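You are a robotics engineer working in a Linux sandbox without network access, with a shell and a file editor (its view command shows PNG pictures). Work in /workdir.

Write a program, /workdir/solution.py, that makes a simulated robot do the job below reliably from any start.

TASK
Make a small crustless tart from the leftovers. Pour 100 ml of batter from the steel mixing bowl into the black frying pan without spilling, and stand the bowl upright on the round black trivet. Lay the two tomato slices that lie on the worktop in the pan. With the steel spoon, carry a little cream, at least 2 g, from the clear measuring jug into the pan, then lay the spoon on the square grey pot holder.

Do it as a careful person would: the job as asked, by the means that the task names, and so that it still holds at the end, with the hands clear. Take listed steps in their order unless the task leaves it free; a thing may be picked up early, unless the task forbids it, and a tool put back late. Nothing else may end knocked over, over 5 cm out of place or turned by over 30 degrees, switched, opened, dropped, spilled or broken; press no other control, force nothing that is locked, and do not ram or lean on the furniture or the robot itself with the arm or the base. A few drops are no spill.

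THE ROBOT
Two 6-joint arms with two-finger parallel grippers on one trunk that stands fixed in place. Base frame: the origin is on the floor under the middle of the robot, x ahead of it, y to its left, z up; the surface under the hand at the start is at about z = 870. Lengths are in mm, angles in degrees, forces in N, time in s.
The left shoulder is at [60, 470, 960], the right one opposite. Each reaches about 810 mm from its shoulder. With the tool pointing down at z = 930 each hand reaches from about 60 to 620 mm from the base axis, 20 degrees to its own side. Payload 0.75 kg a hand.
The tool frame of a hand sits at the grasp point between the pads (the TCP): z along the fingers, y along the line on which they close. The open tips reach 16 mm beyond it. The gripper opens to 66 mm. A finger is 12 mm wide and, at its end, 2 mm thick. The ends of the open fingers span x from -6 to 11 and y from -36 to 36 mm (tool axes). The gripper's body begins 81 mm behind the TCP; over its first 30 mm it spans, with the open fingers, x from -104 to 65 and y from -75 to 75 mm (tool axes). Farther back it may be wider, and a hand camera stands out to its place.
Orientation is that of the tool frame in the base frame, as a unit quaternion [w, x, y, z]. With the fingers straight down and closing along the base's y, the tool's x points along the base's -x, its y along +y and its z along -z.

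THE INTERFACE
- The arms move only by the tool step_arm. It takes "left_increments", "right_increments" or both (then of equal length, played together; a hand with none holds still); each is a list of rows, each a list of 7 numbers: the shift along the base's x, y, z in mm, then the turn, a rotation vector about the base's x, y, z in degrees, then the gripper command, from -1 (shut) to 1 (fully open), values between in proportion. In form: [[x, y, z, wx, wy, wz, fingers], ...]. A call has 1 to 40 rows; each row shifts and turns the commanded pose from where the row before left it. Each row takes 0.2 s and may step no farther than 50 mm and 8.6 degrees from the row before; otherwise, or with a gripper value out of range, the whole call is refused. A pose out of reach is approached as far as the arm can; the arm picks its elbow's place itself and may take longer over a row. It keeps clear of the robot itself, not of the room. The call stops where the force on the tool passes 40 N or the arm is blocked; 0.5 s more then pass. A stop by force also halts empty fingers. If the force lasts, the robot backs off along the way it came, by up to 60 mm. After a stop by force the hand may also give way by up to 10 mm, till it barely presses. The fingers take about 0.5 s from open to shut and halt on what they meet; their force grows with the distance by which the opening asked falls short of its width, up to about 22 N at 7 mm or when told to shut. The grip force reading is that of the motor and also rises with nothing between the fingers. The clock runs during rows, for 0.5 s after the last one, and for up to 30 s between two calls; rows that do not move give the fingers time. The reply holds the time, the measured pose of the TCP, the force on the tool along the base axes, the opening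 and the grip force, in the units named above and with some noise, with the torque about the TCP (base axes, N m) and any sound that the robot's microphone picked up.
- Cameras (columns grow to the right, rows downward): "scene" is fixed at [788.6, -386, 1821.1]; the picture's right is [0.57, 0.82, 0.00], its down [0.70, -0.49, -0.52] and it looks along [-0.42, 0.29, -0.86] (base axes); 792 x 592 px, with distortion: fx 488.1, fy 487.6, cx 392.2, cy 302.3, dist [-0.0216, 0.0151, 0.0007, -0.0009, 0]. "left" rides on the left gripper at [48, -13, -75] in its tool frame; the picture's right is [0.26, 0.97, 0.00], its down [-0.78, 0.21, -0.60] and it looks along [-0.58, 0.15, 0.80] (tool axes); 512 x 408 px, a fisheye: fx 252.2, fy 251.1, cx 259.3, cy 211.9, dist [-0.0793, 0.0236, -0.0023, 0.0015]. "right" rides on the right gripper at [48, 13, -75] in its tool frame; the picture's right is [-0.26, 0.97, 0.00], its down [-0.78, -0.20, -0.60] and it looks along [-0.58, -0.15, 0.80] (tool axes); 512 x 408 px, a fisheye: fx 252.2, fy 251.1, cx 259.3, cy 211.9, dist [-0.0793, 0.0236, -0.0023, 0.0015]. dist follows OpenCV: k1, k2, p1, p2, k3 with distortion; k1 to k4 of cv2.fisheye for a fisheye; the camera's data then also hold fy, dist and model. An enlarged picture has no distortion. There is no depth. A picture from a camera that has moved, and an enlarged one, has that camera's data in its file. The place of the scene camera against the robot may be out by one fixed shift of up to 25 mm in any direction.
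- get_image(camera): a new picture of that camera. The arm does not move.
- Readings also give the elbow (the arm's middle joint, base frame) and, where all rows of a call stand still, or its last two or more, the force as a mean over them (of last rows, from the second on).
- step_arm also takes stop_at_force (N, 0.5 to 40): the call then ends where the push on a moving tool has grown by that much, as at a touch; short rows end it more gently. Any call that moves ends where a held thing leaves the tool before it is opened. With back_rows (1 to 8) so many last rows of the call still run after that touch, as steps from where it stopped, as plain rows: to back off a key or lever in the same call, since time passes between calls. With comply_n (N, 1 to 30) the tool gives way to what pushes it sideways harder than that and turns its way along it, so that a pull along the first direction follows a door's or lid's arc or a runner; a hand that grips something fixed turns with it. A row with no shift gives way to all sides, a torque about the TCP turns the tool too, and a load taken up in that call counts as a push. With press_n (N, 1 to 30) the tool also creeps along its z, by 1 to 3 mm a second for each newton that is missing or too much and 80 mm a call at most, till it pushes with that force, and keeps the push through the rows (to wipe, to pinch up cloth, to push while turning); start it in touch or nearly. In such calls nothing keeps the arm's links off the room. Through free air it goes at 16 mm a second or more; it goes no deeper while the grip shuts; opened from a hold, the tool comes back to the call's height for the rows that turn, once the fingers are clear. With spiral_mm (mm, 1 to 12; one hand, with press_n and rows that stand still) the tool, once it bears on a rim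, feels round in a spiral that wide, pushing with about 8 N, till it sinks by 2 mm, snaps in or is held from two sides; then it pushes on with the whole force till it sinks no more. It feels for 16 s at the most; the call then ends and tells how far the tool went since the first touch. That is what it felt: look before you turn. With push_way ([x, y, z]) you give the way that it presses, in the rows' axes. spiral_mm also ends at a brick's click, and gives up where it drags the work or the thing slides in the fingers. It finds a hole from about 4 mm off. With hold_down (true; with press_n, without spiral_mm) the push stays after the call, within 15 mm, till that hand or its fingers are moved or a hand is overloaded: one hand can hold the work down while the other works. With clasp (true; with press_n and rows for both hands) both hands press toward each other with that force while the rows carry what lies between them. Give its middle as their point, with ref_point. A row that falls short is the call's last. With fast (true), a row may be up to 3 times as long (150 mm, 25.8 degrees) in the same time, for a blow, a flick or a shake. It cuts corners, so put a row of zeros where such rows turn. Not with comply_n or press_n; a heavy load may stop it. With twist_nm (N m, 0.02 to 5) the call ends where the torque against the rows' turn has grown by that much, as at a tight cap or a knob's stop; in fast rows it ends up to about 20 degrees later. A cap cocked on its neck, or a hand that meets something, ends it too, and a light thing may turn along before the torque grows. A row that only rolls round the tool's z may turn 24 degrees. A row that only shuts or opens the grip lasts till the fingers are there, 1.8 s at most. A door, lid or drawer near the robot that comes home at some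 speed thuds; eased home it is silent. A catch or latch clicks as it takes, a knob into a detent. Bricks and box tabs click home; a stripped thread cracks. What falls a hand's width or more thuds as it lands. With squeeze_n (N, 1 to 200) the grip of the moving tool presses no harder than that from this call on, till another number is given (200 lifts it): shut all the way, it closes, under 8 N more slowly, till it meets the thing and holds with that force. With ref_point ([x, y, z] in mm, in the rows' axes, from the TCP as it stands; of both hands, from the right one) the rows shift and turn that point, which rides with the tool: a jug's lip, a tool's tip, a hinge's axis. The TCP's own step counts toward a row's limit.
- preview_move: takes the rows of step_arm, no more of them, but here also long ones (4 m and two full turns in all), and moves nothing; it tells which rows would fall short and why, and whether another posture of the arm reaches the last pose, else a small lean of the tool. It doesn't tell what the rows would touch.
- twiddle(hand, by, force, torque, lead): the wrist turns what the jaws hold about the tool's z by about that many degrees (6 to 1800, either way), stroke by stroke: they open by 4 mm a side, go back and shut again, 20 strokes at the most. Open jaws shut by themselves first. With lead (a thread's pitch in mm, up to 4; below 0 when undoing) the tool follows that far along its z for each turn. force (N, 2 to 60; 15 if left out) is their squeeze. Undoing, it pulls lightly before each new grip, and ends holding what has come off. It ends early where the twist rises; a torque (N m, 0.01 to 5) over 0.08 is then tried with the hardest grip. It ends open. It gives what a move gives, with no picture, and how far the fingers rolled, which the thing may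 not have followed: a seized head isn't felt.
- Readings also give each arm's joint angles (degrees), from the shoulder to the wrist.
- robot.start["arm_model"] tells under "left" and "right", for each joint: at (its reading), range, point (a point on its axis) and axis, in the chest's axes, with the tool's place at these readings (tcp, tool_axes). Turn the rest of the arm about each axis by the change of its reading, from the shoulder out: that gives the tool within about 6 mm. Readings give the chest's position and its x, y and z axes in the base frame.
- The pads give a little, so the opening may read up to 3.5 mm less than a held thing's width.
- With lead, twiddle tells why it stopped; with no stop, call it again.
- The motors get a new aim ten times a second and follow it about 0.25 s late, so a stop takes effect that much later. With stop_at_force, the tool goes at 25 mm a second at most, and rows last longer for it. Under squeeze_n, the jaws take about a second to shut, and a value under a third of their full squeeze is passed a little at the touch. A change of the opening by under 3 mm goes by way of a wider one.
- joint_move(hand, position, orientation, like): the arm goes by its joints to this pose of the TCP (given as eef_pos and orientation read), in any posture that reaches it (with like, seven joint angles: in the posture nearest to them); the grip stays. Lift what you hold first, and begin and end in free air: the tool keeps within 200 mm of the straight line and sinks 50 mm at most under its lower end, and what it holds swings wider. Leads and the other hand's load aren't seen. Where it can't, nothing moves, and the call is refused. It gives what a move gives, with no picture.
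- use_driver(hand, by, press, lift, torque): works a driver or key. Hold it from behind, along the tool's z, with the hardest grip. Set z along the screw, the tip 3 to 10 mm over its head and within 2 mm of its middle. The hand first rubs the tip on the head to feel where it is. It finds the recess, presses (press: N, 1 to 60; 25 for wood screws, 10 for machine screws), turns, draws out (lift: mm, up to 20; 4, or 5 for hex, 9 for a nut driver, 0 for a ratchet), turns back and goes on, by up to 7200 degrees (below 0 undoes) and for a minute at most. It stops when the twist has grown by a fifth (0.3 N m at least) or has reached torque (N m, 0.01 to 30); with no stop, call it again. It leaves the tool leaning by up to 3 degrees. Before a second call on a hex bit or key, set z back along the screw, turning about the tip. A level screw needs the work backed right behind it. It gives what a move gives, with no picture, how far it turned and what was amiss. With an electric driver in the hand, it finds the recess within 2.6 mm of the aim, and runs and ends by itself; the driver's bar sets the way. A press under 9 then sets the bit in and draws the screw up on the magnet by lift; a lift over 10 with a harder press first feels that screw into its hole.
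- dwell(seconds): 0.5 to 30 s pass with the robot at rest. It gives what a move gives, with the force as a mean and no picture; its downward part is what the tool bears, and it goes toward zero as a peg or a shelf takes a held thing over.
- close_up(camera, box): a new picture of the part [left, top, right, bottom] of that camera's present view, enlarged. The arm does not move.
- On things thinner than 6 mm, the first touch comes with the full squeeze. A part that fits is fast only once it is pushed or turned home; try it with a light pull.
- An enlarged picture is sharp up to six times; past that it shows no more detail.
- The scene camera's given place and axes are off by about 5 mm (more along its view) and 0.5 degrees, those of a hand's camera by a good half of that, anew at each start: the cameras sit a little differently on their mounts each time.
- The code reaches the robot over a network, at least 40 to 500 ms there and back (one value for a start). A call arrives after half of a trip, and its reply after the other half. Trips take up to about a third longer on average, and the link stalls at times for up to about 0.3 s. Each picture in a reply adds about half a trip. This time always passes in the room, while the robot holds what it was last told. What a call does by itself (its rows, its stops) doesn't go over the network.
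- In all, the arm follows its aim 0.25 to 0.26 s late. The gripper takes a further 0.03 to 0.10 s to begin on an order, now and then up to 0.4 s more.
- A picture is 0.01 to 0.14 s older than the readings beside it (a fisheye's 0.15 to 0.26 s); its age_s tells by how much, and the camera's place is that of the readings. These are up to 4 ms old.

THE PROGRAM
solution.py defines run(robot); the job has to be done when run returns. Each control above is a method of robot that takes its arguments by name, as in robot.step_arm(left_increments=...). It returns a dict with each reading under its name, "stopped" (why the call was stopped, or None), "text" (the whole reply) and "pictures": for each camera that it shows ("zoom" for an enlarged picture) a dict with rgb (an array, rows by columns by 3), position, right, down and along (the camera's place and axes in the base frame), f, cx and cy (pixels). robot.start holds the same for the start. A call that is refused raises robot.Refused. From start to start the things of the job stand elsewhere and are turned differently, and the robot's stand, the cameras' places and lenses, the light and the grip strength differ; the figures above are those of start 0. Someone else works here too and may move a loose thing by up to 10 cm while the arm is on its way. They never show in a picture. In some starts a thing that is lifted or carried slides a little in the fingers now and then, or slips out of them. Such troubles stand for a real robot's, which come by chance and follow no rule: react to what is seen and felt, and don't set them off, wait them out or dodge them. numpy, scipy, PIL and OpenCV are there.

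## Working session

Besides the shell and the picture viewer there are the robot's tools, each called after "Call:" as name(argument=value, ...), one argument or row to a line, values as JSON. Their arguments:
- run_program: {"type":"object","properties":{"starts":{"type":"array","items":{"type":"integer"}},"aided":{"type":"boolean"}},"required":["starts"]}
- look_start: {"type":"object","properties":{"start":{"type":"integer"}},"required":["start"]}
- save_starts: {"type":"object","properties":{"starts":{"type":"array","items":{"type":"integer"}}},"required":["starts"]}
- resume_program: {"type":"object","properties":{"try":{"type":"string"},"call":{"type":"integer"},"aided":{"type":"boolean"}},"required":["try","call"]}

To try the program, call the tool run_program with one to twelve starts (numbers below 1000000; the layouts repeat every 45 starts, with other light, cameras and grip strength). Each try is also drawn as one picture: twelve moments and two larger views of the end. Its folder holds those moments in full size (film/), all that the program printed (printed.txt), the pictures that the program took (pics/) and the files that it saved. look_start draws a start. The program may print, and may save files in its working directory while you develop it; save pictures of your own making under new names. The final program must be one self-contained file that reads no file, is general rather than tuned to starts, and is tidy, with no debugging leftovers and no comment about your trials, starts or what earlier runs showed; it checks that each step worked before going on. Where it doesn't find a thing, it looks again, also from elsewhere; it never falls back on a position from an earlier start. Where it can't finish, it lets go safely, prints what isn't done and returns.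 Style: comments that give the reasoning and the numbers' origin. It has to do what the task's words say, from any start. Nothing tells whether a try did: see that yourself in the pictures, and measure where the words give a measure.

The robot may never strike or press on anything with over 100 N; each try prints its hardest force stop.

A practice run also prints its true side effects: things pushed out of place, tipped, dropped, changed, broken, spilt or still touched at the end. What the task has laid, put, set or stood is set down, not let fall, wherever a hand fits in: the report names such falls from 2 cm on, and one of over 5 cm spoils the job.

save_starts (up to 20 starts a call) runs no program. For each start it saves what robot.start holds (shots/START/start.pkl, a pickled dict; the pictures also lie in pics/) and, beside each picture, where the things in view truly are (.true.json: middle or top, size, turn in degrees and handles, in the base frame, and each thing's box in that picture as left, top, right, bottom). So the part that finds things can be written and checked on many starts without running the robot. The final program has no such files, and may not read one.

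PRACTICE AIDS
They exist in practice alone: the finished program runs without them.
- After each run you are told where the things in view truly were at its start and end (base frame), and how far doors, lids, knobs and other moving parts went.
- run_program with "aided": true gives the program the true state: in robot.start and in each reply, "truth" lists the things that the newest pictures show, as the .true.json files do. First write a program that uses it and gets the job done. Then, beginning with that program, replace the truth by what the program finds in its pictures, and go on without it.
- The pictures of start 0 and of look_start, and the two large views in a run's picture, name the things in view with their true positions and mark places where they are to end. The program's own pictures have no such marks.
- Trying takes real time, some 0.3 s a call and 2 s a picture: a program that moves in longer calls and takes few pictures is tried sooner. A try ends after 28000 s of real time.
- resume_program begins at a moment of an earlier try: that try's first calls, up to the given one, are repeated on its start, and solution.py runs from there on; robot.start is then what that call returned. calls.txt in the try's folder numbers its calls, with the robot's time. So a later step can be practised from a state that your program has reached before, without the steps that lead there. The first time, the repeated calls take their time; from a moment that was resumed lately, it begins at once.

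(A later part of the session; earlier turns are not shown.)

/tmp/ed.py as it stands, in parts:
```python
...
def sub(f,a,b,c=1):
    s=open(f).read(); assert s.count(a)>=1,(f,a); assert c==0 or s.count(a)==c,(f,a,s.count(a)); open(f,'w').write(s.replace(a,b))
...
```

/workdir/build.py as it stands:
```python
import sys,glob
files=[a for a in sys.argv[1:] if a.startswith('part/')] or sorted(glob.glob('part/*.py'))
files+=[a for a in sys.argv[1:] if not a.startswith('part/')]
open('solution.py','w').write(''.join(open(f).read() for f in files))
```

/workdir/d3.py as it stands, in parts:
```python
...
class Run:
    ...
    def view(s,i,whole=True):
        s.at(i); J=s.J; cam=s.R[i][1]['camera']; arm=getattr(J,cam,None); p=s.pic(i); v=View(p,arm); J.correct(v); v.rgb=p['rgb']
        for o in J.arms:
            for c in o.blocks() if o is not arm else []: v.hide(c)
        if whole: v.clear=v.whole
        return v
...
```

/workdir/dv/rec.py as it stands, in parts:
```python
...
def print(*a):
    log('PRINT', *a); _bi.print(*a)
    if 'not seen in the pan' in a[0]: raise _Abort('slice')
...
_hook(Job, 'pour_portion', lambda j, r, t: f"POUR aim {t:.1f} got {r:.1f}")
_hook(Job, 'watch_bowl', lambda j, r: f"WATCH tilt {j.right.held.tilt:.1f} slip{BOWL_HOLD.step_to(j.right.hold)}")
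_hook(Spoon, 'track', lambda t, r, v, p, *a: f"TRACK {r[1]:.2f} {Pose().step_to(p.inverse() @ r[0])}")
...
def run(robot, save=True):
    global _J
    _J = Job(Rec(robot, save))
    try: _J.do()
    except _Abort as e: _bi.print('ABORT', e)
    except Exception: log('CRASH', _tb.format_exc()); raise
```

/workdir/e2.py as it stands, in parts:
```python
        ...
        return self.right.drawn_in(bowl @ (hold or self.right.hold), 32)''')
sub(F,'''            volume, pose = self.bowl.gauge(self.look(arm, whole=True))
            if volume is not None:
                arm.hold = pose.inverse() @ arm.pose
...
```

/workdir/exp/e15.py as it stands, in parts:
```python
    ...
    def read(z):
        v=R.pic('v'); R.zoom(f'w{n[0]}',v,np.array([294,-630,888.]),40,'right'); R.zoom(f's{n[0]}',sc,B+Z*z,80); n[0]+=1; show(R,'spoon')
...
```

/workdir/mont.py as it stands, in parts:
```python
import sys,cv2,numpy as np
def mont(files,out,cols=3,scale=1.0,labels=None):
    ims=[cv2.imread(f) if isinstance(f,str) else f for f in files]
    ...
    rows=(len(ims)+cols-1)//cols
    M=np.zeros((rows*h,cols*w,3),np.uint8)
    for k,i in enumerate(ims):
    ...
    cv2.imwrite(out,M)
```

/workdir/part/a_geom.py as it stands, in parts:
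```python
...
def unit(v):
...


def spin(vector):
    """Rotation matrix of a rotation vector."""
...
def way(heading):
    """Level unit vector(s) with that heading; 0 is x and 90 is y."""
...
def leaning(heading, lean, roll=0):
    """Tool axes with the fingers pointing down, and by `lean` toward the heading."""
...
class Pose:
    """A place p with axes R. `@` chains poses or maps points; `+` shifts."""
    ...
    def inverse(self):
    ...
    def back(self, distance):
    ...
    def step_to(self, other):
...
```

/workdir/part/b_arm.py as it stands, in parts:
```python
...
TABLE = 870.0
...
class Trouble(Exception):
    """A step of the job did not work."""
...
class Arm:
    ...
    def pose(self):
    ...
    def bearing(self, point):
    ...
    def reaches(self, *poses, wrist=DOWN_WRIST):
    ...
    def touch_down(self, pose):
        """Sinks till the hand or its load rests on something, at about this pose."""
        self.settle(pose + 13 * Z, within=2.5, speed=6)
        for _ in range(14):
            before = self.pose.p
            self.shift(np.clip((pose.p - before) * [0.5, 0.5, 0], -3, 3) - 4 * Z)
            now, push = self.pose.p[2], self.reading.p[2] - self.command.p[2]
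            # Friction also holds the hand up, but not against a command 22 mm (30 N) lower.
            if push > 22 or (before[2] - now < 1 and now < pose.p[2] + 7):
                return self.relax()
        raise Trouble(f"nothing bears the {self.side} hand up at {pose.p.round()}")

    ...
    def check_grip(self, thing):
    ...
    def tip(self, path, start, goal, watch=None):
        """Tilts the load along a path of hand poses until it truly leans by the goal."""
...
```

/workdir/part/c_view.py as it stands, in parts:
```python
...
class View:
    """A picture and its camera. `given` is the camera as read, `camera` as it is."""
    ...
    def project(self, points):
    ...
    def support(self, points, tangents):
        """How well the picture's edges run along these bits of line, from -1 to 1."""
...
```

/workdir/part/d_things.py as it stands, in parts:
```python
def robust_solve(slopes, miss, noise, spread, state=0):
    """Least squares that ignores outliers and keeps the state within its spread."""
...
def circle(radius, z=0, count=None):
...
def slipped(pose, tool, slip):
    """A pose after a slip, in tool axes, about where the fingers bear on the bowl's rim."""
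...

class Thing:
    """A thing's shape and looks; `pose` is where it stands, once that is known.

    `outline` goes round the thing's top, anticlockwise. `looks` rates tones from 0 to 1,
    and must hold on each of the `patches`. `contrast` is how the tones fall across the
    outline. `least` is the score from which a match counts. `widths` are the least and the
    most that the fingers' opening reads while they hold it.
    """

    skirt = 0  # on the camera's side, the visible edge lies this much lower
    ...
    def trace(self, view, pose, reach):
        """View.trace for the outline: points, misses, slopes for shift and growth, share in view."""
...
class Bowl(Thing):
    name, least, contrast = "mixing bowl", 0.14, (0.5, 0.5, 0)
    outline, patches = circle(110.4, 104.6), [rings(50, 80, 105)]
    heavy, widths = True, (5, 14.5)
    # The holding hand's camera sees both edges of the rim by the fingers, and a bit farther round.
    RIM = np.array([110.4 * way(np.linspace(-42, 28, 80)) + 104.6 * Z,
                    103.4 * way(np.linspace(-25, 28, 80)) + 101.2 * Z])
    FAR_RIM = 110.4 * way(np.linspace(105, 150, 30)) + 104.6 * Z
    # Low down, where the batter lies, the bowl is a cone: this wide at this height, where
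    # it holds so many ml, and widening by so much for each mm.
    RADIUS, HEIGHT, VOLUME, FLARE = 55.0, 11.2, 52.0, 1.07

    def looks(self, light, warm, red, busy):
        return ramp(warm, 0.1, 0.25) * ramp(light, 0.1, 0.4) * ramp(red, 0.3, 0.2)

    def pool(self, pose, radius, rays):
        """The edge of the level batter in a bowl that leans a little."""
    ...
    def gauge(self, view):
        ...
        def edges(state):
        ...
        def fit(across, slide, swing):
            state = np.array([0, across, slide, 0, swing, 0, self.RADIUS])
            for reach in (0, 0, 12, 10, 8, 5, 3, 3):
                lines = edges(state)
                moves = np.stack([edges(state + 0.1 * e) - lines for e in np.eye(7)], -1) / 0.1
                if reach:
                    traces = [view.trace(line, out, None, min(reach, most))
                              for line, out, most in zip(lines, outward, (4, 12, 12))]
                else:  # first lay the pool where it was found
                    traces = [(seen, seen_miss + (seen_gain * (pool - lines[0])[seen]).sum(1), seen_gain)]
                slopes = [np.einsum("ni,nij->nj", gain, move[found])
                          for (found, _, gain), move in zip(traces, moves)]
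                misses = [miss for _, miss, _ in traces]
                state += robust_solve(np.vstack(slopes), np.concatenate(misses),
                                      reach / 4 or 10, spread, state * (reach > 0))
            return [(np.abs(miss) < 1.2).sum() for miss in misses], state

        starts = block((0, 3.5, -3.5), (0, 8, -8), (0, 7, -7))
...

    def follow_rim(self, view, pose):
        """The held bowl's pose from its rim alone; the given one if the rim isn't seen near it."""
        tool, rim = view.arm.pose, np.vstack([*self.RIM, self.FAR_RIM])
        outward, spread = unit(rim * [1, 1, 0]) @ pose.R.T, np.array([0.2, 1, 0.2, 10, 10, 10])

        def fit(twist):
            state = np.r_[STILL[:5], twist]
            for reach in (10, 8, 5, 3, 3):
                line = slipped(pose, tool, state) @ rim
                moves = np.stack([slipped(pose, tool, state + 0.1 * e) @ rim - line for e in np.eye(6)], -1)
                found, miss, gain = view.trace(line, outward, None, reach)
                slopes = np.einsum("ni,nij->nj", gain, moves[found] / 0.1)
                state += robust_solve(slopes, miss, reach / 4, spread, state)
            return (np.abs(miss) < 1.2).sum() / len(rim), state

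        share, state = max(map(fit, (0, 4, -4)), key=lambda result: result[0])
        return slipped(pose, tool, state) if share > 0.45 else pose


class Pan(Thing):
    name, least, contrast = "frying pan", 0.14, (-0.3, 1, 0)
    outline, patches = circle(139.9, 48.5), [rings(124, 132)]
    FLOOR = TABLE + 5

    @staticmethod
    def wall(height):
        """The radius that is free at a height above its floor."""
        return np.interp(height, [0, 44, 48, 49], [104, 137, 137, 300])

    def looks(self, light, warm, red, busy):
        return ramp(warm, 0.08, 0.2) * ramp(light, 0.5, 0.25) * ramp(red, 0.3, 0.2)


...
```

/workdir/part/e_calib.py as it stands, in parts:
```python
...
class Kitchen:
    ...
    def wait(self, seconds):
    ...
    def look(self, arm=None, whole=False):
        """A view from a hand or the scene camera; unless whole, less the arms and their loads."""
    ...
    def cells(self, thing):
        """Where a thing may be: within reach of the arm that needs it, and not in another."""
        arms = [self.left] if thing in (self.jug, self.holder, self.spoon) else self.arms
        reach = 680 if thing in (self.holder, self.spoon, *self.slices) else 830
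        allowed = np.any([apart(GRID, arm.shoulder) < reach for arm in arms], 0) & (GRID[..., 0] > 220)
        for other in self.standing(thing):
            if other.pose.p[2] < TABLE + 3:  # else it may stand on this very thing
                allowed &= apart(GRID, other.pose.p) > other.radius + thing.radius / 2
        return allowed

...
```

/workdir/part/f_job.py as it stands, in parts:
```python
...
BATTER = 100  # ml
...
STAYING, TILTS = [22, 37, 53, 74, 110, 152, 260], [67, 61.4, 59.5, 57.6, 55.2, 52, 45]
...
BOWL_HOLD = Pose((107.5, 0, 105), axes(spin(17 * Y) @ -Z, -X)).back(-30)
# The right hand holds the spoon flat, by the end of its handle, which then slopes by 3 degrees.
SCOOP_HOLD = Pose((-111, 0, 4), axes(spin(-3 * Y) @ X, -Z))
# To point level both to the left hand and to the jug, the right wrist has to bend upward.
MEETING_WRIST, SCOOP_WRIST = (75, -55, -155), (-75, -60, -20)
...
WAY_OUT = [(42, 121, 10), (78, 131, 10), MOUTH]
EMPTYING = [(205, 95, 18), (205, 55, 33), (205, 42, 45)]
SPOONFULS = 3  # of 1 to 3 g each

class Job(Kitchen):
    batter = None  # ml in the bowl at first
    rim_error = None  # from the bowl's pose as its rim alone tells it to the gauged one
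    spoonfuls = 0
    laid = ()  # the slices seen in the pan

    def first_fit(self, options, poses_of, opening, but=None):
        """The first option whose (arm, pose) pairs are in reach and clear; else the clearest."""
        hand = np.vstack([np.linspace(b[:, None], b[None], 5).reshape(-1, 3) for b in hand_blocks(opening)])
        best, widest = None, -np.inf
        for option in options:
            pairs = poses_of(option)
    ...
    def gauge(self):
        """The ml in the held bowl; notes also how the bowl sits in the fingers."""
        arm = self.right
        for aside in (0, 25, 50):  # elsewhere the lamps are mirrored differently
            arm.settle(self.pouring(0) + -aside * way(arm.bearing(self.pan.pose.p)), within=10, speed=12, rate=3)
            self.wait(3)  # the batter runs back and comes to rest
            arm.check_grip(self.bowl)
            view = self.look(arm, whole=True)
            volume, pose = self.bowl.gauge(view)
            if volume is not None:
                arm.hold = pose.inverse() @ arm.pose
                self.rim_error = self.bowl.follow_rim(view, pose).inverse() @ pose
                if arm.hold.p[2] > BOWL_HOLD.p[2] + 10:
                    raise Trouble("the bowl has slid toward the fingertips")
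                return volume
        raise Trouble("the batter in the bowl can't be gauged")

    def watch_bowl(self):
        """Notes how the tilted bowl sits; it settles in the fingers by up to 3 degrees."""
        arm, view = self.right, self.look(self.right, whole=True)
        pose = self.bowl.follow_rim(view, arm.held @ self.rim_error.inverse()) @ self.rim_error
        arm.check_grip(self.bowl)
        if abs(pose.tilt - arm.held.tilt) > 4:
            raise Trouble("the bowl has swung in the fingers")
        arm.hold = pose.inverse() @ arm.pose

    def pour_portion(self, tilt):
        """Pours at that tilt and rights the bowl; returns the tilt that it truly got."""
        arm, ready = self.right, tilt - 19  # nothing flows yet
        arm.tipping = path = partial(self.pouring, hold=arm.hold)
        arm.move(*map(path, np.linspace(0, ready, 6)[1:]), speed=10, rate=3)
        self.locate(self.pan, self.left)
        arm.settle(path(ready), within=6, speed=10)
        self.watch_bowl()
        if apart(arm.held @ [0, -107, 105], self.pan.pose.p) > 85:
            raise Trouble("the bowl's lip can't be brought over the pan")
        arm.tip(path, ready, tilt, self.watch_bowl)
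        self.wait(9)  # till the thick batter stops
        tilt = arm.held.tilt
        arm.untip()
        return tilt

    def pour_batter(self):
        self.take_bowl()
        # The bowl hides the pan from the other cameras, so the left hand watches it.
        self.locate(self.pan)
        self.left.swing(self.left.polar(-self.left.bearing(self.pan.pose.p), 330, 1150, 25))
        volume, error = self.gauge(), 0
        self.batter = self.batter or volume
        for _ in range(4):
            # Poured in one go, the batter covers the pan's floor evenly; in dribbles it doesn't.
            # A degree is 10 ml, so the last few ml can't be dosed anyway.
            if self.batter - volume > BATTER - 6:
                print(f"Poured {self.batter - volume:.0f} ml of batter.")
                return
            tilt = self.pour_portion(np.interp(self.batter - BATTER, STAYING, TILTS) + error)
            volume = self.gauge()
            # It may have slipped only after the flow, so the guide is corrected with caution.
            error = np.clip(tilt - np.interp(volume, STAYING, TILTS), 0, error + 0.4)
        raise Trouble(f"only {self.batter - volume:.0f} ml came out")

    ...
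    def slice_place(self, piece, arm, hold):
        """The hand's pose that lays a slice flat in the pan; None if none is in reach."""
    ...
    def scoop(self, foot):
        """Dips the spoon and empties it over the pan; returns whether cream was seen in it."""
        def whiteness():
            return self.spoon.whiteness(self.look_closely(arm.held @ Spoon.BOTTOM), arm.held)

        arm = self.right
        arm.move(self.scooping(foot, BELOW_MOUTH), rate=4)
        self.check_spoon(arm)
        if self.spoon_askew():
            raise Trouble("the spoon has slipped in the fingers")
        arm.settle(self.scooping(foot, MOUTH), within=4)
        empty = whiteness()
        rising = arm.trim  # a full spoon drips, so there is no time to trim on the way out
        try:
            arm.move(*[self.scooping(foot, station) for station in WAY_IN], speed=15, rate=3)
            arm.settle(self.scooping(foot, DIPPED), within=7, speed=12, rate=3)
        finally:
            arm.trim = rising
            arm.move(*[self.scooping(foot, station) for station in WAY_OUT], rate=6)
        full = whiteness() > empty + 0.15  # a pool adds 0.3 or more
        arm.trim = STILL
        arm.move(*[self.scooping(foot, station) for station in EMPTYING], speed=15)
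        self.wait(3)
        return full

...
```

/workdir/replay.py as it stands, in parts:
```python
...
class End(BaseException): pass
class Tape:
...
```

View /workdir/v/m42.png

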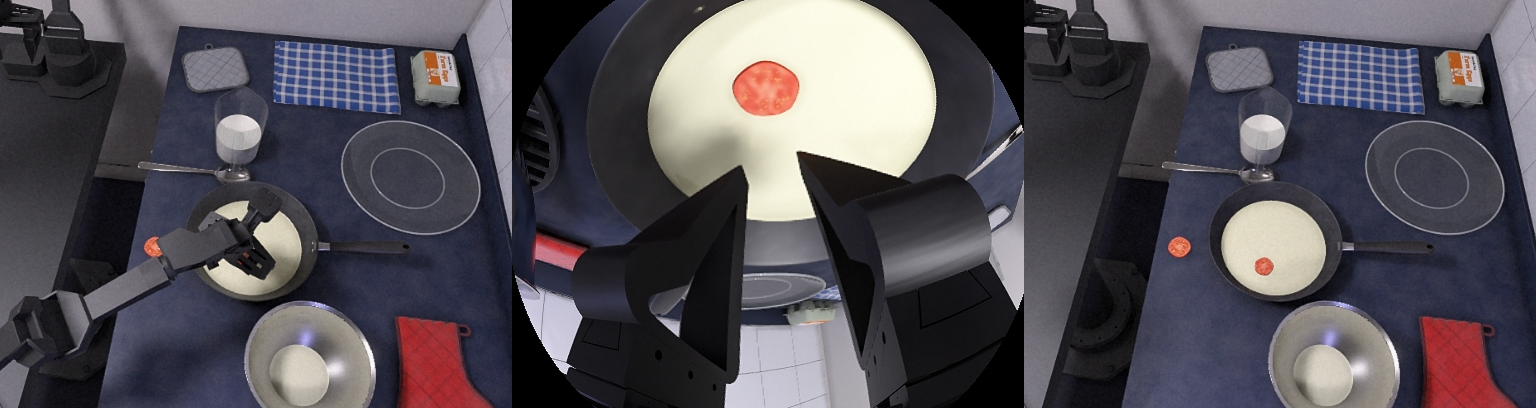

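```bash
cd /workdir; cat > t43.py <<'E'
from d2 import *
def up(x): return Pose(x[1],x[2]) if isinstance(x,tuple) and len(x)==3 and isinstance(x[0],str) and x[0]=='P' else {k:up(y) for k,y in x.items()} if isinstance(x,dict) else tuple(map(up,x)) if isinstance(x,tuple) else x
class A: pass
def mkv(p):
    v=View.__new__(View); v.__dict__.update(p['v']); v.arm=A(); v.arm.pose=p['tool']; return v
def follow(view,pose,spread,r,z,far):
    tool=view.arm.pose; rim=np.vstack([circle(r,z,count=80),*Bowl.RIM]+[Bowl.FAR_RIM]*far)
    outward=unit(rim*[1,1,0])@pose.R.T
    trials=np.mgrid[-8:9,-8:9].reshape(2,-1).T
    P=np.array([slipped(pose,tool,np.r_[0,0,0,t,0])@rim[:80:2] for t in trials])
    sup=view.support(P,np.cross(pose.z,outward[:80:2])).mean(1); t=trials[sup.argmax()]
    def fit(twist):
        state=np.r_[0,0,0,t,0.]; ax=unit(tool.R.T@(pose.p-tool.back(30).p)); state[3:]+=twist*ax
        for reach in (8,6,4,3,3):
            line=slipped(pose,tool,state)@rim
            moves=np.stack([slipped(pose,tool,state+0.1*e)@rim-line for e in np.eye(6)],-1)
            found,miss,gain=view.trace(line,outward,None,reach)
            slopes=np.einsum("ni,nij->nj",gain,moves[found]/0.1)
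            state+=robust_solve(slopes,miss,reach/4,spread,state)
        ok=np.zeros(len(rim)); ok[found]=np.abs(miss)<1.2
        return ok.mean(),ok[:80].mean(),state
    share,b,state=max(map(fit,(0,4,-4)),key=lambda r:r[0])
    return slipped(pose,tool,state),share,b,sup.max()
DD={d:[up(x) for x in pickle.load(open(f'/tmp/w_{d}.pkl','rb'))] for d in '180 182 185 187 189 193 200 204 207 216 220 224'.split()}
def test(spread,r,z,far,show=False):
    res=[]
    for d,D in DD.items():
        T=[]; txt=''
        for x in D:
            if x[0]=='g':
                if T: res.append((T[-1],x[2])); show and print(d,txt,'=>',round(x[2],1),BOWL_HOLD.step_to(x[3])[3:],'exp',np.interp(x[2],STAYING,TILTS).round(1))
                hold=x[3]; T=[]; txt=''
            else:
                v=mkv(x[1]); p,sh,b,su=follow(v,v.arm.pose@hold.inverse(),np.array(spread),r,z,far)
                T.append(p.tilt); txt+=f' {p.tilt:.1f}({sh:.2f},{b:.2f})x{BOWL_HOLD.step_to(p.inverse()@v.arm.pose)[3]:.1f}'
        if show and T: print(d,txt)
    t,v=np.array(res).T; e=t-np.interp(v,STAYING,TILTS); print(spread,r,z,far,e.round(1),e.mean().round(2),e.std().round(2))
if __name__=='__main__':
    test([0.2,1,0.2,10,10,10],45,2,0,True)
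    test([1,1,1,10,10,10],45,2,0)
    test([0.2,1,0.2,10,10,10],45,2,1)
    test([0.2,1,0.2,10,10,10],47,2,0)
    test([0.2,1,0.2,10,10,10],43,2,0)
E
time python t43.py
```

```text
180  38.4(0.39,0.38)x1.6 56.2(0.32,0.28)x-0.1 52.2(0.25,0.40)x7.0 53.5(0.25,0.42)x6.0 => 77.5 [ 2.2 -3.  -4.7] exp 57.4
180  40.8(0.40,0.40)x2.1 58.6(0.33,0.24)x0.4 60.3(0.35,0.20)x1.7 => 52.0 [ 2.6 -3.2 -4.9] exp 59.6
182  40.3(0.44,0.39)x0.6 55.3(0.47,0.41)x2.0 57.0(0.40,0.29)x2.9 60.0(0.40,0.26)x2.3 60.2(0.30,0.10)x4.6 => 43.6 [ 4.1  0.3 -3.3] exp 60.6
185  39.6(0.41,0.39)x1.0 58.3(0.38,0.29)x-1.2 62.0(0.28,0.15)x-2.5 61.2(0.31,0.23)x0.8 => 44.7 [ 1.8 -1.2 -2.4] exp 60.5
187  40.9(0.45,0.38)x-0.5 58.3(0.42,0.34)x-1.5 61.1(0.42,0.29)x-1.6 => 55.8 [0.5 0.2 1.1] exp 59.2
189  36.5(0.46,0.36)x6.8
193  40.4(0.45,0.36)x-1.0 58.0(0.45,0.36)x-2.4 59.7(0.34,0.11)x-1.1 59.9(0.39,0.25)x0.5 => 42.5 [-0.2 -1.  -3.1] exp 60.7
200  41.0(0.43,0.38)x0.4 57.8(0.36,0.26)x-0.6 59.3(0.33,0.16)x0.3 61.3(0.31,0.15)x0.2 => 49.3 [ 2.   1.4 -0.6] exp 59.9
204  39.5(0.42,0.40)x3.2 56.3(0.40,0.28)x2.4 58.8(0.41,0.25)x2.1 61.0(0.40,0.31)x2.5 62.0(0.39,0.21)x3.6 => 37.3 [ 4.2  0.5 -1.2] exp 61.4
207  41.6(0.46,0.39)x1.5 59.7(0.35,0.20)x-0.1 59.7(0.39,0.19)x1.6 => 60.4 [ 2.   2.2 -0.8] exp 58.8
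207  41.5(0.48,0.40)x1.6 59.5(0.37,0.29)x-0.1 60.1(0.36,0.20)x2.0 => 50.4 [ 6.5  2.1 -1.8] exp 59.8
216  43.3(0.38,0.24)x-0.9 59.2(0.31,0.21)x-1.3 61.5(0.30,0.31)x-1.2 => 52.6 [ 2.8  1.9 -0.7] exp 59.6
220  40.2(0.38,0.38)x0.1 56.7(0.43,0.38)x-0.4 60.6(0.37,0.24)x-1.8 61.5(0.41,0.35)x-1.7 61.7(0.36,0.24)x0.4 => 37.7 [ 3.5  1.4 -1.3] exp 61.3
224  41.1(0.38,0.34)x-0.4 59.3(0.35,0.26)x-2.8 61.7(0.32,0.19)x-2.5 61.0(0.40,0.30)x-1.3 => 56.7 [ 0.  -1.4 -2.1] exp 59.2
[0.2, 1, 0.2, 10, 10, 10] 45 2 0 [-3.9  0.7 -0.4  0.7  1.8 -0.8  1.4  0.6  0.9  0.3  2.   0.4  1.9] 0.43 1.48
[1, 1, 1, 10, 10, 10] 45 2 0 [-4.9  0.6 -0.7  1.1  1.3 -0.6  1.3 -0.1  1.7  0.2  2.1  0.5  0.6] 0.24 1.69
[0.2, 1, 0.2, 10, 10, 10] 45 2 1 [-1.3  0.3  1.5  2.4 -0.2 -0.4  2.1  2.1  1.7 -0.6  1.8  0.4  0.8] 0.82 1.14
[0.2, 1, 0.2, 10, 10, 10] 47 2 0 [-1.8  0.2 -0.3  1.7  0.9  0.2  1.8  0.5  0.9  0.6  1.   0.7  0.8] 0.56 0.87
[0.2, 1, 0.2, 10, 10, 10] 43 2 0 [-0.5 -0.  -0.4 -0.3  1.1 -1.6  0.7 -0.2  1.2  1.2  0.9 -0.5  0.6] 0.16 0.82
real	0m15.957s
user	0m14.489s
sys	0m0.867s
```

```bash
cd /workdir; cat > t44.py <<'E'
from t43 import *
import functools
ims=[]
for d,D in DD.items():
    hold=D[0][3]; e=[i for i,x in enumerate(D) if x[0]=='g'][1:2] or [len(D)]; v=mkv(D[e[0]-1][1]); tool=v.arm.pose; pose=tool@hold.inverse()
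    rays=circle(1,count=40); tr=np.mgrid[-30:31:1.5,-30:31:1.5,34:60].reshape(3,-1).T
    P=pose@(2*Z+(tr*[1,1,0])[:,None]+tr[:,2,None,None]*rays); s=v.support(P,np.cross(Z,rays)@pose.R.T).mean(1); k=s.argmax(); print(d,tr[k],s[k].round(2))
    im=cv2.cvtColor(np.clip((v.tones[...,0]-v.tones[...,0].min())/np.ptp(v.tones[...,0])*255,0,255).astype('uint8'),cv2.COLOR_GRAY2BGR)
    for u in v.project(np.vstack([P[k],pose@Bowl.RIM.reshape(-1,3)[::3],pose@Bowl.FAR_RIM[::2]])): cv2.circle(im,tuple(np.round(u).astype(int)),1,(0,255,0),-1)
    ims.append(im[:330,112:512])
cv2.imwrite('v/m44.png',np.vstack([np.hstack(ims[i:i+4]) for i in range(0,12,4)]))
E
time python t44.py
```

```text
Traceback (most recent call last):
  File "/workdir/t44.py", line 7, in <module>
    P=pose@(2*Z+(tr*[1,1,0])[:,None]+tr[:,2,None,None]*rays); s=v.support(P,np.cross(Z,rays)@pose.R.T).mean(1); k=s.argmax(); print(d,tr[k],s[k].round(2))
                                                                ~~~~~~~~~^^^^^^^^^^^^^^^^^^^^^^^^^^^^^
  File "/workdir/part/c_view.py", line 116, in support
    edges = sample(edge_field(self.tones, self.clear, 0.015, 1.2)[0], pixels)
  File "/workdir/part/c_view.py", line 15, in sample
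    values = cv2.remap(image, grid, None, cv2.INTER_LINEAR)
cv2.error: OpenCV(4.12.0) /io/opencv/modules/imgproc/src/imgwarp.cpp:1713: error: (-215:Assertion failed) dst.cols < SHRT_MAX && dst.rows < SHRT_MAX && src.cols < SHRT_MAX && src.rows < SHRT_MAX in function 'remap'


real	0m1.095s
user	0m0.775s
sys	0m0.471s
```

View /workdir/v/m44.png

```text
The path /workdir/v/m44.png does not exist. Please provide a valid path.
```

```bash
cd /workdir; sed -i 's/-30:31:1.5,-30:31:1.5,34:60/-30:31:2,-30:31:2,34:60/' t44.py; time python t44.py
```

```text
180 [-14 -14  53] 0.68
182 [-8 -8 50] 0.79
185 [-8 -6 50] 0.79
187 [-2 -2 49] 0.76
189 [  0 -18  53] 0.41
193 [-8 -2 51] 0.75
200 [-6 -4 50] 0.74
204 [-6 -6 50] 0.74
207 [-4  0 49] 0.73
216 [-4  0 49] 0.77
220 [-4 -2 49] 0.77
224 [-4 -4 50] 0.73
real	0m3.480s
user	0m2.382s
sys	0m0.714s
```

View /workdir/v/m44.png

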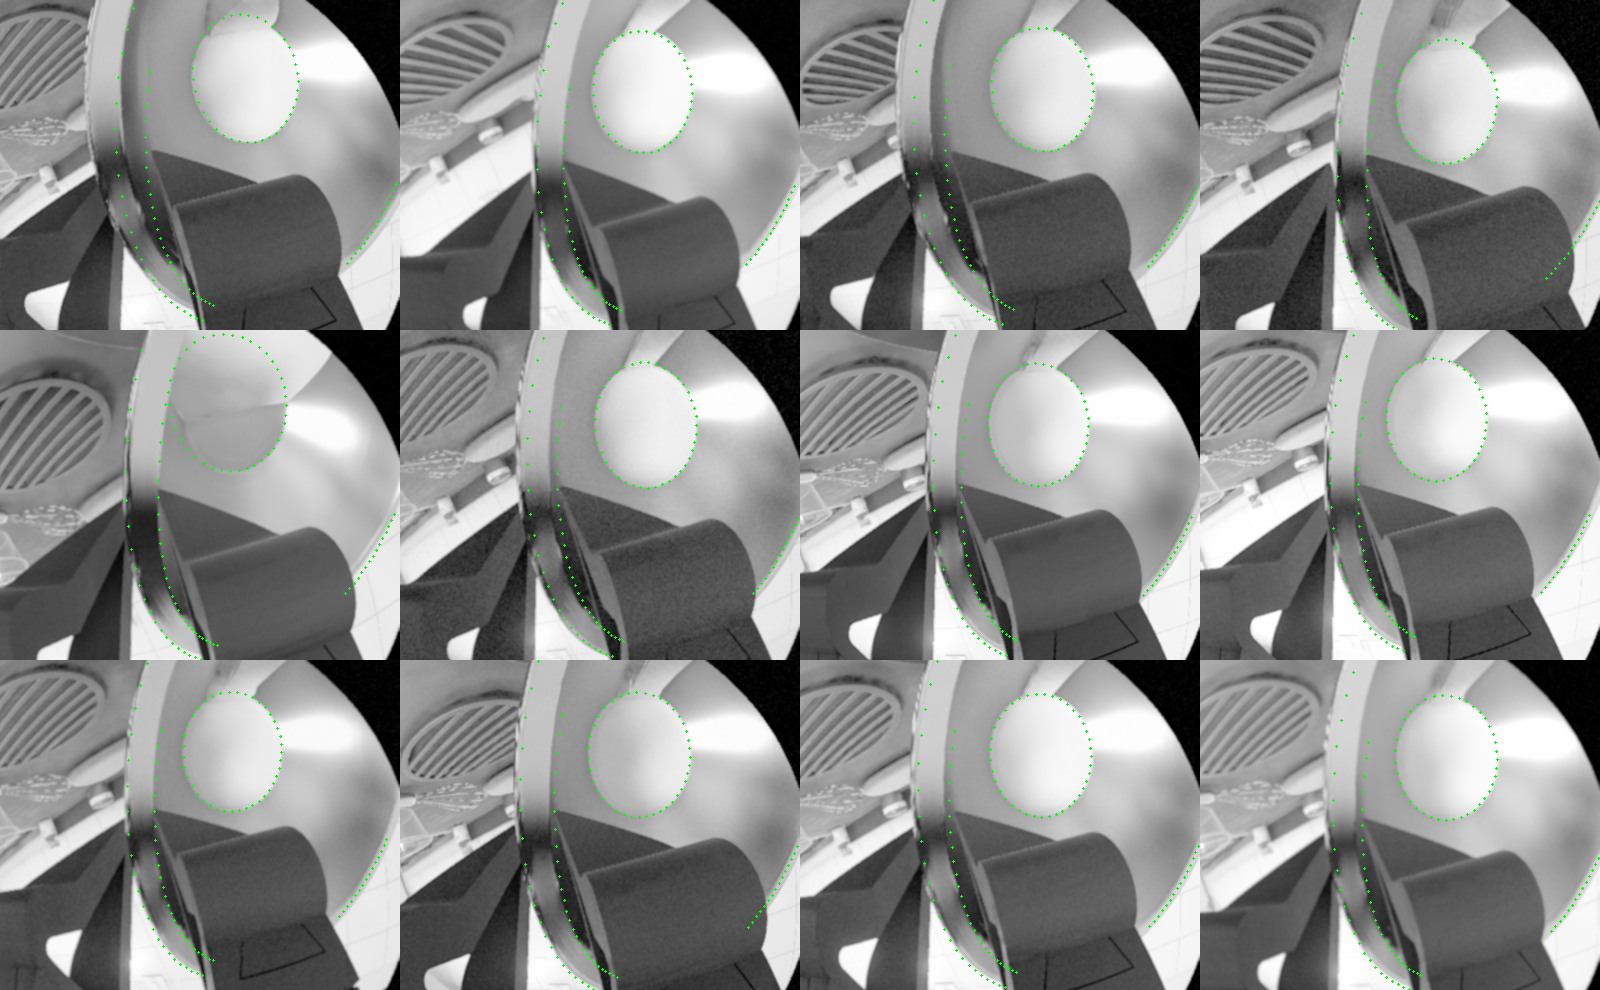

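```bash
cd /workdir; cat > t45.py <<'E'
import t43
from t43 import *
def follow(view,pose,spread,r,z,far):
    tool=view.arm.pose; edges=np.array([circle(r,z,count=80),*Bowl.RIM])
    outward=unit(edges*[1,1,0])@pose.R.T
    lever=tool.R.T@(pose.p-tool.back(30).p)
    shifts=np.mgrid[-24:25:1.5,-24:25:1.5].reshape(2,-1).T@np.array([X,unit(np.cross(X,lever))])
    sup=view.support(pose@edges[0,::2]+(shifts@tool.R.T)[:,None],np.cross(pose.z,outward[0,::2])).mean(1)
    t=np.degrees(np.cross(lever,shifts[sup.argmax()]))/(lever@lever)
    def fit(twist):
        state=np.r_[0,0,0,t+twist*unit(lever)]
        for reach in (12,10,6,4,3,3):
            lines=slipped(pose,tool,state)@edges
            moves=np.stack([slipped(pose,tool,state+0.1*e)@edges-lines for e in np.eye(6)],-1)/0.1
            traces=[view.trace(l,o,None,min(reach,m)) for l,o,m in zip(lines,outward,(5,12,12))]
            slopes=[np.einsum("ni,nij->nj",g,m[f]) for (f,_,g),m in zip(traces,moves)]; misses=[m for _,m,_ in traces]
            state+=robust_solve(np.vstack(slopes),np.concatenate(misses),reach/4,spread,state)
        c=[(np.abs(m)<1.2).sum()/80 for m in misses]
        return np.prod(c),c,state
    _,c,state=max(map(fit,(0,3,-3)),key=lambda r:r[0])
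    return slipped(pose,tool,state),min(c[1:]),c[0],sup.max()
t43.follow=follow
if sys.argv[1]=='a':
    test([0.5,1,0.5,10,10,10],48,4,0,True)
    test([1,2,1,10,10,10],48,4,0)
    test([0.1,1,0.1,10,10,10],48,4,0)
    test([0.02,1,0.5,10,10,10],48,4,0)
if sys.argv[1]=='b':
    test([0.5,1,0.5,10,10,10],47,4,0)
    test([0.5,1,0.5,10,10,10],48.5,2,0)
    test([0.5,1,0.5,10,10,10],47.5,2,0)
    test([0.02,1,0.02,10,10,10],47.5,3,0)
E
export OMP_NUM_THREADS=1; python t45.py b > /tmp/b.txt & python t45.py a; wait; cat /tmp/b.txt
```

```text
180  36.7(0.31,0.38)x3.3 54.3(0.39,0.49)x1.9 56.7(0.35,0.59)x2.2 57.2(0.34,0.51)x2.0 => 77.5 [ 2.2 -3.  -4.7] exp 57.4
180  39.5(0.38,0.40)x3.4 56.8(0.40,0.64)x2.3 59.6(0.36,0.64)x2.4 => 52.0 [ 2.6 -3.2 -4.9] exp 59.6
182  38.7(0.38,0.35)x2.1 53.3(0.39,0.53)x4.0 55.7(0.38,0.56)x4.2 58.5(0.34,0.35)x3.8 60.2(0.34,0.40)x4.4 => 43.6 [ 4.1  0.3 -3.3] exp 60.6
185  38.2(0.28,0.39)x2.3 55.8(0.39,0.61)x1.2 58.4(0.42,0.57)x1.1 61.1(0.36,0.64)x0.9 => 44.7 [ 1.8 -1.2 -2.4] exp 60.5
187  39.5(0.33,0.45)x1.0 56.7(0.45,0.51)x0.2 59.4(0.46,0.55)x0.0 => 55.8 [0.5 0.2 1.1] exp 59.2
189  35.1(0.35,0.38)x8.2
193  39.2(0.46,0.40)x0.2 56.1(0.38,0.51)x-0.5 58.8(0.44,0.59)x-0.3 60.5(0.39,0.62)x-0.1 => 42.5 [-0.2 -1.  -3.1] exp 60.7
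200  39.5(0.40,0.41)x1.8 56.2(0.35,0.60)x0.9 58.6(0.36,0.55)x1.0 60.3(0.55,0.60)x1.2 => 49.3 [ 2.   1.4 -0.6] exp 59.9
204  38.0(0.38,0.42)x4.7 54.6(0.45,0.59)x4.1 56.7(0.46,0.54)x4.2 59.4(0.40,0.57)x4.1 61.4(0.40,0.62)x4.3 => 37.3 [ 4.2  0.5 -1.2] exp 61.4
207  40.0(0.38,0.40)x3.1 57.8(0.46,0.54)x1.8 59.4(0.45,0.64)x1.9 => 60.4 [ 2.   2.2 -0.8] exp 58.8
207  40.0(0.42,0.39)x3.1 57.6(0.42,0.68)x1.8 60.1(0.47,0.66)x2.0 => 50.4 [ 6.5  2.1 -1.8] exp 59.8
216  40.9(0.30,0.39)x1.5 57.1(0.39,0.61)x0.9 59.5(0.42,0.57)x0.8 => 52.6 [ 2.8  1.9 -0.7] exp 59.6
220  39.0(0.34,0.35)x1.3 55.9(0.42,0.55)x0.4 58.4(0.45,0.54)x0.3 59.4(0.40,0.57)x0.4 61.8(0.35,0.64)x0.3 => 37.7 [ 3.5  1.4 -1.3] exp 61.3
224  39.4(0.31,0.38)x1.3 56.9(0.44,0.57)x-0.4 59.1(0.40,0.62)x0.1 59.5(0.31,0.65)x0.2 => 56.7 [ 0.  -1.4 -2.1] exp 59.2
[0.5, 1, 0.5, 10, 10, 10] 48 4 0 [-0.2 -0.  -0.4  0.6  0.2 -0.3  0.4  0.   0.6  0.3 -0.   0.5  0.3] 0.15 0.32
[1, 2, 1, 10, 10, 10] 48 4 0 [-0.1 -0.1 -0.   0.5  0.4  0.   0.4  0.1  0.7  0.3 -0.3  0.7  0.6] 0.25 0.32
[0.1, 1, 0.1, 10, 10, 10] 48 4 0 [-0.5  0.  -0.5  0.5 -0.  -0.4  0.7  0.2  0.8  0.4  0.3  0.5  0.4] 0.19 0.41
[0.02, 1, 0.5, 10, 10, 10] 48 4 0 [-0.1  0.  -0.4  0.8 -0.1 -0.4  0.2 -0.   0.5  0.1 -0.1  0.2  0. ] 0.06 0.31
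[0.5, 1, 0.5, 10, 10, 10] 47 4 0 [ 0.5  0.3 -0.4  0.7  0.3 -0.2  0.7  0.4  1.1  0.5  0.7  0.7  1.1] 0.48 0.42
[0.5, 1, 0.5, 10, 10, 10] 48.5 2 0 [-0.1  0.  -0.2  0.7  0.2 -0.1  0.5  0.2  0.6  0.3 -0.   0.5  0.4] 0.22 0.29
[0.5, 1, 0.5, 10, 10, 10] 47.5 2 0 [ 0.5  0.3 -0.2  1.2  0.7 -0.   1.1  0.5  1.3  0.7  0.8  0.8  0.5] 0.63 0.43
[0.02, 1, 0.02, 10, 10, 10] 47.5 3 0 [ 0.   0.1 -0.4  0.5  0.3 -0.2  0.8  0.3  1.   0.6  0.4  0.6  0.7] 0.36 0.38
```

```bash
cd /workdir; cp -r part old/part_045; cat ed.py; cat > e4.py <<'E'
from ed import *
sub(D,'''    # The holding hand's camera sees both edges of the rim by the fingers, and a bit farther round.
''','''    # The holding hand's camera sees both edges of the rim by the fingers, and the flat bottom.
''')
sub(D,'''    FAR_RIM = 110.4 * way(np.linspace(105, 150, 30)) + 104.6 * Z
''','''    BOTTOM = circle(48, 4, count=80)
''')
s=open(D).read(); i=s.index('    def follow_rim'); j=s.index('class Pan(Thing)')
open(D,'w').write(s[:i]+'''    def follow(self, view, pose):
        """The tilted bowl's pose near this one, from its bottom and rim; None if they aren't seen."""
        tool, edges = view.arm.pose, np.array([self.BOTTOM, *self.RIM])
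        outward = unit(edges * [1, 1, 0]) @ pose.R.T
        # The bottom's place tells the swing, all but the twist about the line to it from the fingers.
        lever = tool.R.T @ (pose.p - tool.back(30).p)
        shifts = np.mgrid[-30:31:1.5, -30:31:1.5].reshape(2, -1).T @ [X, unit(np.cross(X, lever))]
        bottoms = pose @ edges[0, ::2] + (shifts @ tool.R.T)[:, None]
        shift = shifts[view.support(bottoms, np.cross(pose.z, outward[0, ::2])).mean(1).argmax()]
        swing = np.degrees(np.cross(lever, shift)) / (lever @ lever)

        def fit(twist):
            state = np.r_[0, 0, 0, swing + twist * unit(lever)]
            for reach in (12, 10, 6, 4, 3, 3):
                lines = slipped(pose, tool, state) @ edges
                moves = np.stack([slipped(pose, tool, state + 0.1 * e) @ edges - lines for e in np.eye(6)], -1)
                traces = [view.trace(line, out, None, min(reach, most))
                          for line, out, most in zip(lines, outward, (5, 12, 12))]
                slopes, misses, counts = stacked(traces, moves / 0.1)
                state += robust_solve(slopes, misses, reach / 4, np.array([0.05, 1, 0.5, 10, 10, 10]), state)
            return counts, state

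        counts, state = max(map(fit, (0, 3, -3)), key=lambda result: np.prod(result[0]))
        return slipped(pose, tool, state) if min(counts) > 16 else None  # a fifth of each edge


'''+s[j:])
sub(D,'''                slopes = [np.einsum("ni,nij->nj", gain, move[found])
                          for (found, _, gain), move in zip(traces, moves)]
                misses = [miss for _, miss, _ in traces]
                state += robust_solve(np.vstack(slopes), np.concatenate(misses),
                                      reach / 4 or 10, spread, state * (reach > 0))
            return [(np.abs(miss) < 1.2).sum() for miss in misses], state
''','''                slopes, misses, counts = stacked(traces, moves)
                state += robust_solve(slopes, misses, reach / 4 or 10, spread, state * (reach > 0))
            return counts, state
''')
sub(D,'''class Thing:
''','''def stacked(traces, moves):
    """The slopes and misses of several traced edges, and how many points lie on each edge."""
    slopes = [np.einsum("ni,nij->nj", gain, move[found]) for (found, _, gain), move in zip(traces, moves)]
    misses = [miss for _, miss, _ in traces]
    return np.vstack(slopes), np.concatenate(misses), [(np.abs(miss) < 1.2).sum() for miss in misses]


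class Thing:
''')
sub(F,'''    rim_error = None  # from the bowl's pose as its rim alone tells it to the gauged one
''','')
sub(F,'''            view = self.look(arm, whole=True)
            volume, pose = self.bowl.gauge(view)
''','''            volume, pose = self.bowl.gauge(self.look(arm, whole=True))
''')
sub(F,'''                self.rim_error = self.bowl.follow_rim(view, pose).inverse() @ pose
''','')
s=open(F).read(); i=s.index('    def watch_bowl'); j=s.index('    def pour_portion')
open(F,'w').write(s[:i]+'''    def watch_bowl(self, gauged):
        """Notes how the tilted bowl sits; it swings from the gauged hold by some degrees."""
        arm = self.right
        pose = self.bowl.follow(self.look(arm, whole=True), arm.pose @ gauged.inverse())
        arm.check_grip(self.bowl)
        if pose is None:
            raise Trouble("the bowl has swung in the fingers")
        arm.hold = pose.inverse() @ arm.pose

'''+s[j:])
sub(F,'''        arm.tipping = path = partial(self.pouring, hold=arm.hold)
''','''        arm.tipping = path = partial(self.pouring, hold=arm.hold)
        watch = partial(self.watch_bowl, arm.hold)
''')
sub(F,"        self.watch_bowl()\n","        watch()\n")
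sub(F,"arm.tip(path, ready, tilt, self.watch_bowl)","arm.tip(path, ready, tilt, watch)")
sub(F,"if self.batter - volume > BATTER - 6:","if self.batter - volume > BATTER - 7:")
sub(F,'''            # It may have slipped only after the flow, so the guide is corrected with caution.
            error = np.clip(tilt - np.interp(volume, STAYING, TILTS), 0, error + 0.4)
''','''            error = np.clip(tilt - np.interp(volume, STAYING, TILTS), 0, error + 1.5)
''')
sub(F,'''# The right hand holds the spoon flat, by the end of its handle, which then slopes by 3 degrees.
SCOOP_HOLD = Pose((-111, 0, 4),''','''# The right hand holds the spoon flat, by the end of its handle, which then slopes by 3 degrees.
# The narrow fingertips lie off the TCP, toward the camera, and squeeze it out unless it does too.
SCOOP_HOLD = Pose((-111, 4.5, 4),''')
sub(F,'''EMPTYING = [(205, 95, 18), (205, 55, 33), (205, 42, 45)]
SPOONFULS = 3  # of 1 to 3 g each''','''# The tip sags by up to 30 mm, and must not stir the batter, which would throw the slices about.
EMPTYING = [(205, 110, 18), (205, 90, 31), (205, 80, 44)]
SPOONFULS = 2  # of 2 to 3 g each, with what drips into the pan from its underside''')
sub(F,'''for station in EMPTYING], speed=15)
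        self.wait(3)''','''for station in EMPTYING], speed=10, rate=2)
        self.wait(1.5)''')
sub(B,"for _ in range(14):","for _ in range(22):")
sub(B,'''            # Friction also holds the hand up, but not against a command 22 mm (30 N) lower.
            if push > 22 or (before[2] - now < 1 and now < pose.p[2] + 7):''','''            # Friction also holds the hand up, but not against a command 22 mm (30 N) lower.
            # Below the pose, half of that will do: the load is then giving way in the fingers.
            if push > (22 if now > pose.p[2] - 5 else 11) or (before[2] - now < 1 and now < pose.p[2] + 7):''')
sub(E,'''            if other.pose.p[2] < TABLE + 3:  # else it may stand on this very thing''','''            if other.pose.p[2] < TABLE + 3 and other.radius > thing.radius / 2:  # else it may be on this thing''')
E
python e4.py && python build.py dv/rec.py && cat > t46.py <<'E'
from replay import *
import replay as rp
rp._LOG='/dev/null'
def stop(s,*a): raise End()
Job.take_bowl=stop
try: rp.run(Tape('045_start204',60),False)
except End: pass
J=rp._J; _bi.print(J.pan.pose.p,[(s.pose.p,s.radius) for s in J.slices],[a.offsets for a in J.arms])
for dx in (0,5,10,15):
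  J.pan.pose=J.pan.pose+5*X*(dx>0)
  for piece in J.slices:
    for lean in (12,17,22,28,34):
        for arm in J.arms:
            hold=Pose(2 * Z, leaning(0, lean)) @ Pose((-3, 0, -16)); p=J.slice_place(piece,arm,hold)
            if p: _bi.print(dx,round(piece.radius),lean,arm.side,p.p,[int(arm.reaches(*[piece.pose@(Pose(R=spin(Z*(arm.bearing(piece.pose.p)+t)))@hold).back(d) for d in (0,80)])) for t in (0,-30,30,-60,60)])
E
OMP_NUM_THREADS=1 python t46.py; cat dry.py | head -70
```

```text
import re
def sub(f,a,b,c=1):
    s=open(f).read(); assert s.count(a)>=1,(f,a); assert c==0 or s.count(a)==c,(f,a,s.count(a)); open(f,'w').write(s.replace(a,b))
def between(f,a,z,b):
    s=open(f).read(); i=s.index(a); j=s.index(z,i) if z else len(s); open(f,'w').write(s[:i]+b+s[j:])
A,B,C,D,E,F=['/workdir/part/'+n+'.py' for n in 'a_geom b_arm c_view d_things e_calib f_job'.split()]
# kinematic dry run with true places
from d2 import *
from multiprocessing import Pool
import io,contextlib,traceback
class Fake:
    class Refused(Exception): pass
    def __init__(s,n):
        s.start={k:v for k,v in start(n).items() if k!='pictures'}; s.r=dict(s.start); s.r['stopped']=None; s.A={k:Arm(None,s.r,k) for k in('left','right')}; s.t=0; s.n=0; s.worst={}
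    def put(s,k,q):
        p=s.A[k].chain.forward(q)[0]; s.r[k+'_joint angles']=np.insert(q,2,0); s.r[k+'_eef_pos']=p.p; s.r[k+'_orientation']=np.roll(Rotation.from_matrix(p.R).as_quat(),1)
        j=s.job; a=getattr(j,k); o=j.left if k=='right' else j.right
        den=lambda B:np.vstack([np.linspace(b[:,None],b[None],3).reshape(-1,3) for b in B])
        P=p@den(hand_blocks(a.width)[2:]); who='/'.join(f.name for f in traceback.extract_stack() if f.filename.endswith('f_job.py') and f.name not in('do','attempt','succeeds','<lambda>'))
        def w(key,v,lim):
            if v<{'take_spoon:body':10,'take_spoon:load':-12,'pass_spoon:arms':15,'pass_spoon:spoon':35,'carry_cream:arms':30,'lay_slice:body':8}.get((who+':'+key).split('/')[-1],lim): s.worst[who+':'+key]=min(s.worst.get(who+':'+key,1e9),round(v))
        w('body',j.clearance(P),15); w('q5',abs(q[4]),12); w('wall',650-np.vstack([P,p.back(200).p+40*Y])[:,1].max(),10)
        F=p@np.vstack(hand_blocks(a.width)[:2])
        if a.load and a.load is not j.jug: w('load',j.clearance(a.held@np.vstack([a.load.outline]+([circle(50),circle(75,30)] if a.load is j.bowl else [])),j.pan if a.load is not j.bowl else j.trivet) if 'scoop' not in who else 99,8)
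        oP=np.vstack([o.pose@np.vstack(hand_blocks(o.width)),o.pose.back(200).p]); w('arms',norm(np.vstack([P,F])[:,None]-oP).min(),45)
        if o.load is j.spoon and a.load is None and s.swing: w('spoon',norm(np.vstack([P,F])[:,None]-o.held@o.load.outline).min(),45)
    def step_arm(s,**kw):
        s.n+=1; s.swing=any(f.name=='swing' for f in traceback.extract_stack())
        for k,a in s.A.items():
            for row in kw.get(k+'_increments',[]):
                assert norm(np.array(row[:3]))<=50 and norm(np.array(row[3:6]))<=8.6
                q,m=a.chain.solve(a.reading.stepped(np.array(row[:6])),a.q); s.t+=.2
                if m>2 or abs(q-a.q).max()>30: print('JUMP',k,round(m),a.q,q,[f.name for f in traceback.extract_stack()][-7:-3])
                s.put(k,q); w=(row[6]+1)*33; s.r[k+'_gripper_width']=w if w>0 else (40 if kw.get('squeeze_n',99)<10 or s.r[k+'_gripper_width']==40 else 6)
        s.t+=.8; return s.r
    def joint_move(s,hand,like,**kw): s.put(hand,np.delete(like,2)); return s.r
    def dwell(s,seconds): s.t+=seconds; return s.r
def dry(a):
    n,seed=a; f=Fake(n); j=f.job=Job(f); T=truth(n); out=io.StringIO(); N=dict(bowl=j.bowl,pan=j.pan,trivet=j.trivet,jug=j.jug,big=j.slices[0],small=j.slices[1],holder=j.holder,spoon=j.spoon); note=''
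    for k,t in N.items(): t.pose=Pose(np.r_[T[k][:2],870],spin(Z*T[k][2]*(k in('jug','holder','spoon'))))
    j.slices[0].grow(1.3); j.slices[1].grow(-2.3)
    if n%2: j.slices.reverse()
    if seed:
        g=np.random.default_rng(seed*100+n); k=list(N)[(n+seed)%8]; t=N[k]; p0=t.pose
        for _ in range(200):
            d=g.uniform(40,100)*way(g.uniform(0,360)); t.pose=p0+d; P=t.pose@t.outline
            if j.clearance(P*[1,1,0],t)>3 and t.pose.p[0]>250+t.radius*.5 and P[:,1].max()<640: break
        else: t.pose=p0
        note=f'{k}{d[:2].round()}'
    j.survey=lambda:[a.park() for a in j.arms]+[f.worst.clear()]; j.locate=lambda *a:None; j.look=lambda *a,**k:None; j.spot=lambda *a:True; j.check_spoon=lambda *a:0; j.look_closely=lambda *a:0; W=iter(range(99)); j.spoon.whiteness=lambda *a:next(W); j.spoon.track=lambda v,p,*a:(p,1); j.bowl.follow_rim=lambda v,p:p
    V=iter([152,53]); j.bowl.gauge=lambda v:(next(V),j.right.held); j.bowl.find=lambda *a:True
    j.laid=[]; j.count_slices=lambda v:len(j.laid); sl=[]
    for arm in j.arms:
        def rel(o,arm=arm):
            if arm.load: arm.load.pose=arm.held
            if arm.load in j.slices: j.laid.append(__import__('copy').copy(arm.load)); d=arm.held.p-j.pan.pose.p; sl.append(f'{arm.side[0]}{180-arm.pose.tilt:.0f}@{heading_of(d)%360:.0f}/{norm(d[:2]):.0f}/{heading_of(arm.pose.z)-arm.bearing(arm.held.p):.0f}')
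            Arm.release(arm,o)
        arm.release=rel; arm.touch_down=lambda p,arm=arm:arm.move(p+13*Z,p)
    pc=j.plan_cream; pl=[]
    def plan():
        r=pc(); pl.append(f"hd{r[0].heading+180:.0f} mv{apart(r[0].p,j.jug.pose.p):.0f} lean{180-r[1].tilt:.0f} turn{spin_of((r[0]@r[1]).R@(j.jug.pose@r[2]).R.T)[2]:.0f}"); return r
    j.plan_cream=plan
    with contextlib.redirect_stdout(out):
        try: j.do()
        except Exception: print(traceback.format_exc()[-400:])
    o=out.getvalue().replace('Poured 99 ml of batter.\n','').replace('The tart is made.\n','')
    return n,note,round(f.t),sl+pl[-1:],f.worst,' '.join(dict.fromkeys(o.split('\n')))[:330]
if __name__=='__main__':
    seed=int(sys.argv[1]); S=eval(sys.argv[2]) if len(sys.argv)>2 else range(45)
    with Pool() as p:
        for r in p.map(dry,[(n,seed) for n in S]):
            if seed==0 or r[4] or r[5]: print(*r)
Traceback (most recent call last):
  File "/workdir/t46.py", line 8, in <module>
    J=rp._J; _bi.print(J.pan.pose.p,[(s.pose.p,s.radius) for s in J.slices],[a.offsets for a in J.arms])
             ^^^
NameError: name '_bi' is not defined
```

```bash
cd /workdir; sed -i 's/_bi.print/rp._bi.print/' t46.py; sed -i 's/j.bowl.follow_rim=/j.bowl.follow=/' dry.py; sed -i "s/_hook(Job, 'watch_bowl', lambda j, r:/_hook(Job, 'watch_bowl', lambda j, r, h:/" dv/rec.py; export OMP_NUM_THREADS=1; python t46.py
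```

```text
[591.4 -27.  870. ] [(array([406.4,   8.4, 870. ]), np.float64(20.812162164301473)), (array([360.4, -84.3, 870. ]), np.float64(24.826876012894928))] [array([-0.5, -0. ,  0.1,  2.1, -0.7, -2.3]), array([ 2.1,  0.4, -0.3, -5.9, -0.8,  0.8])]
```

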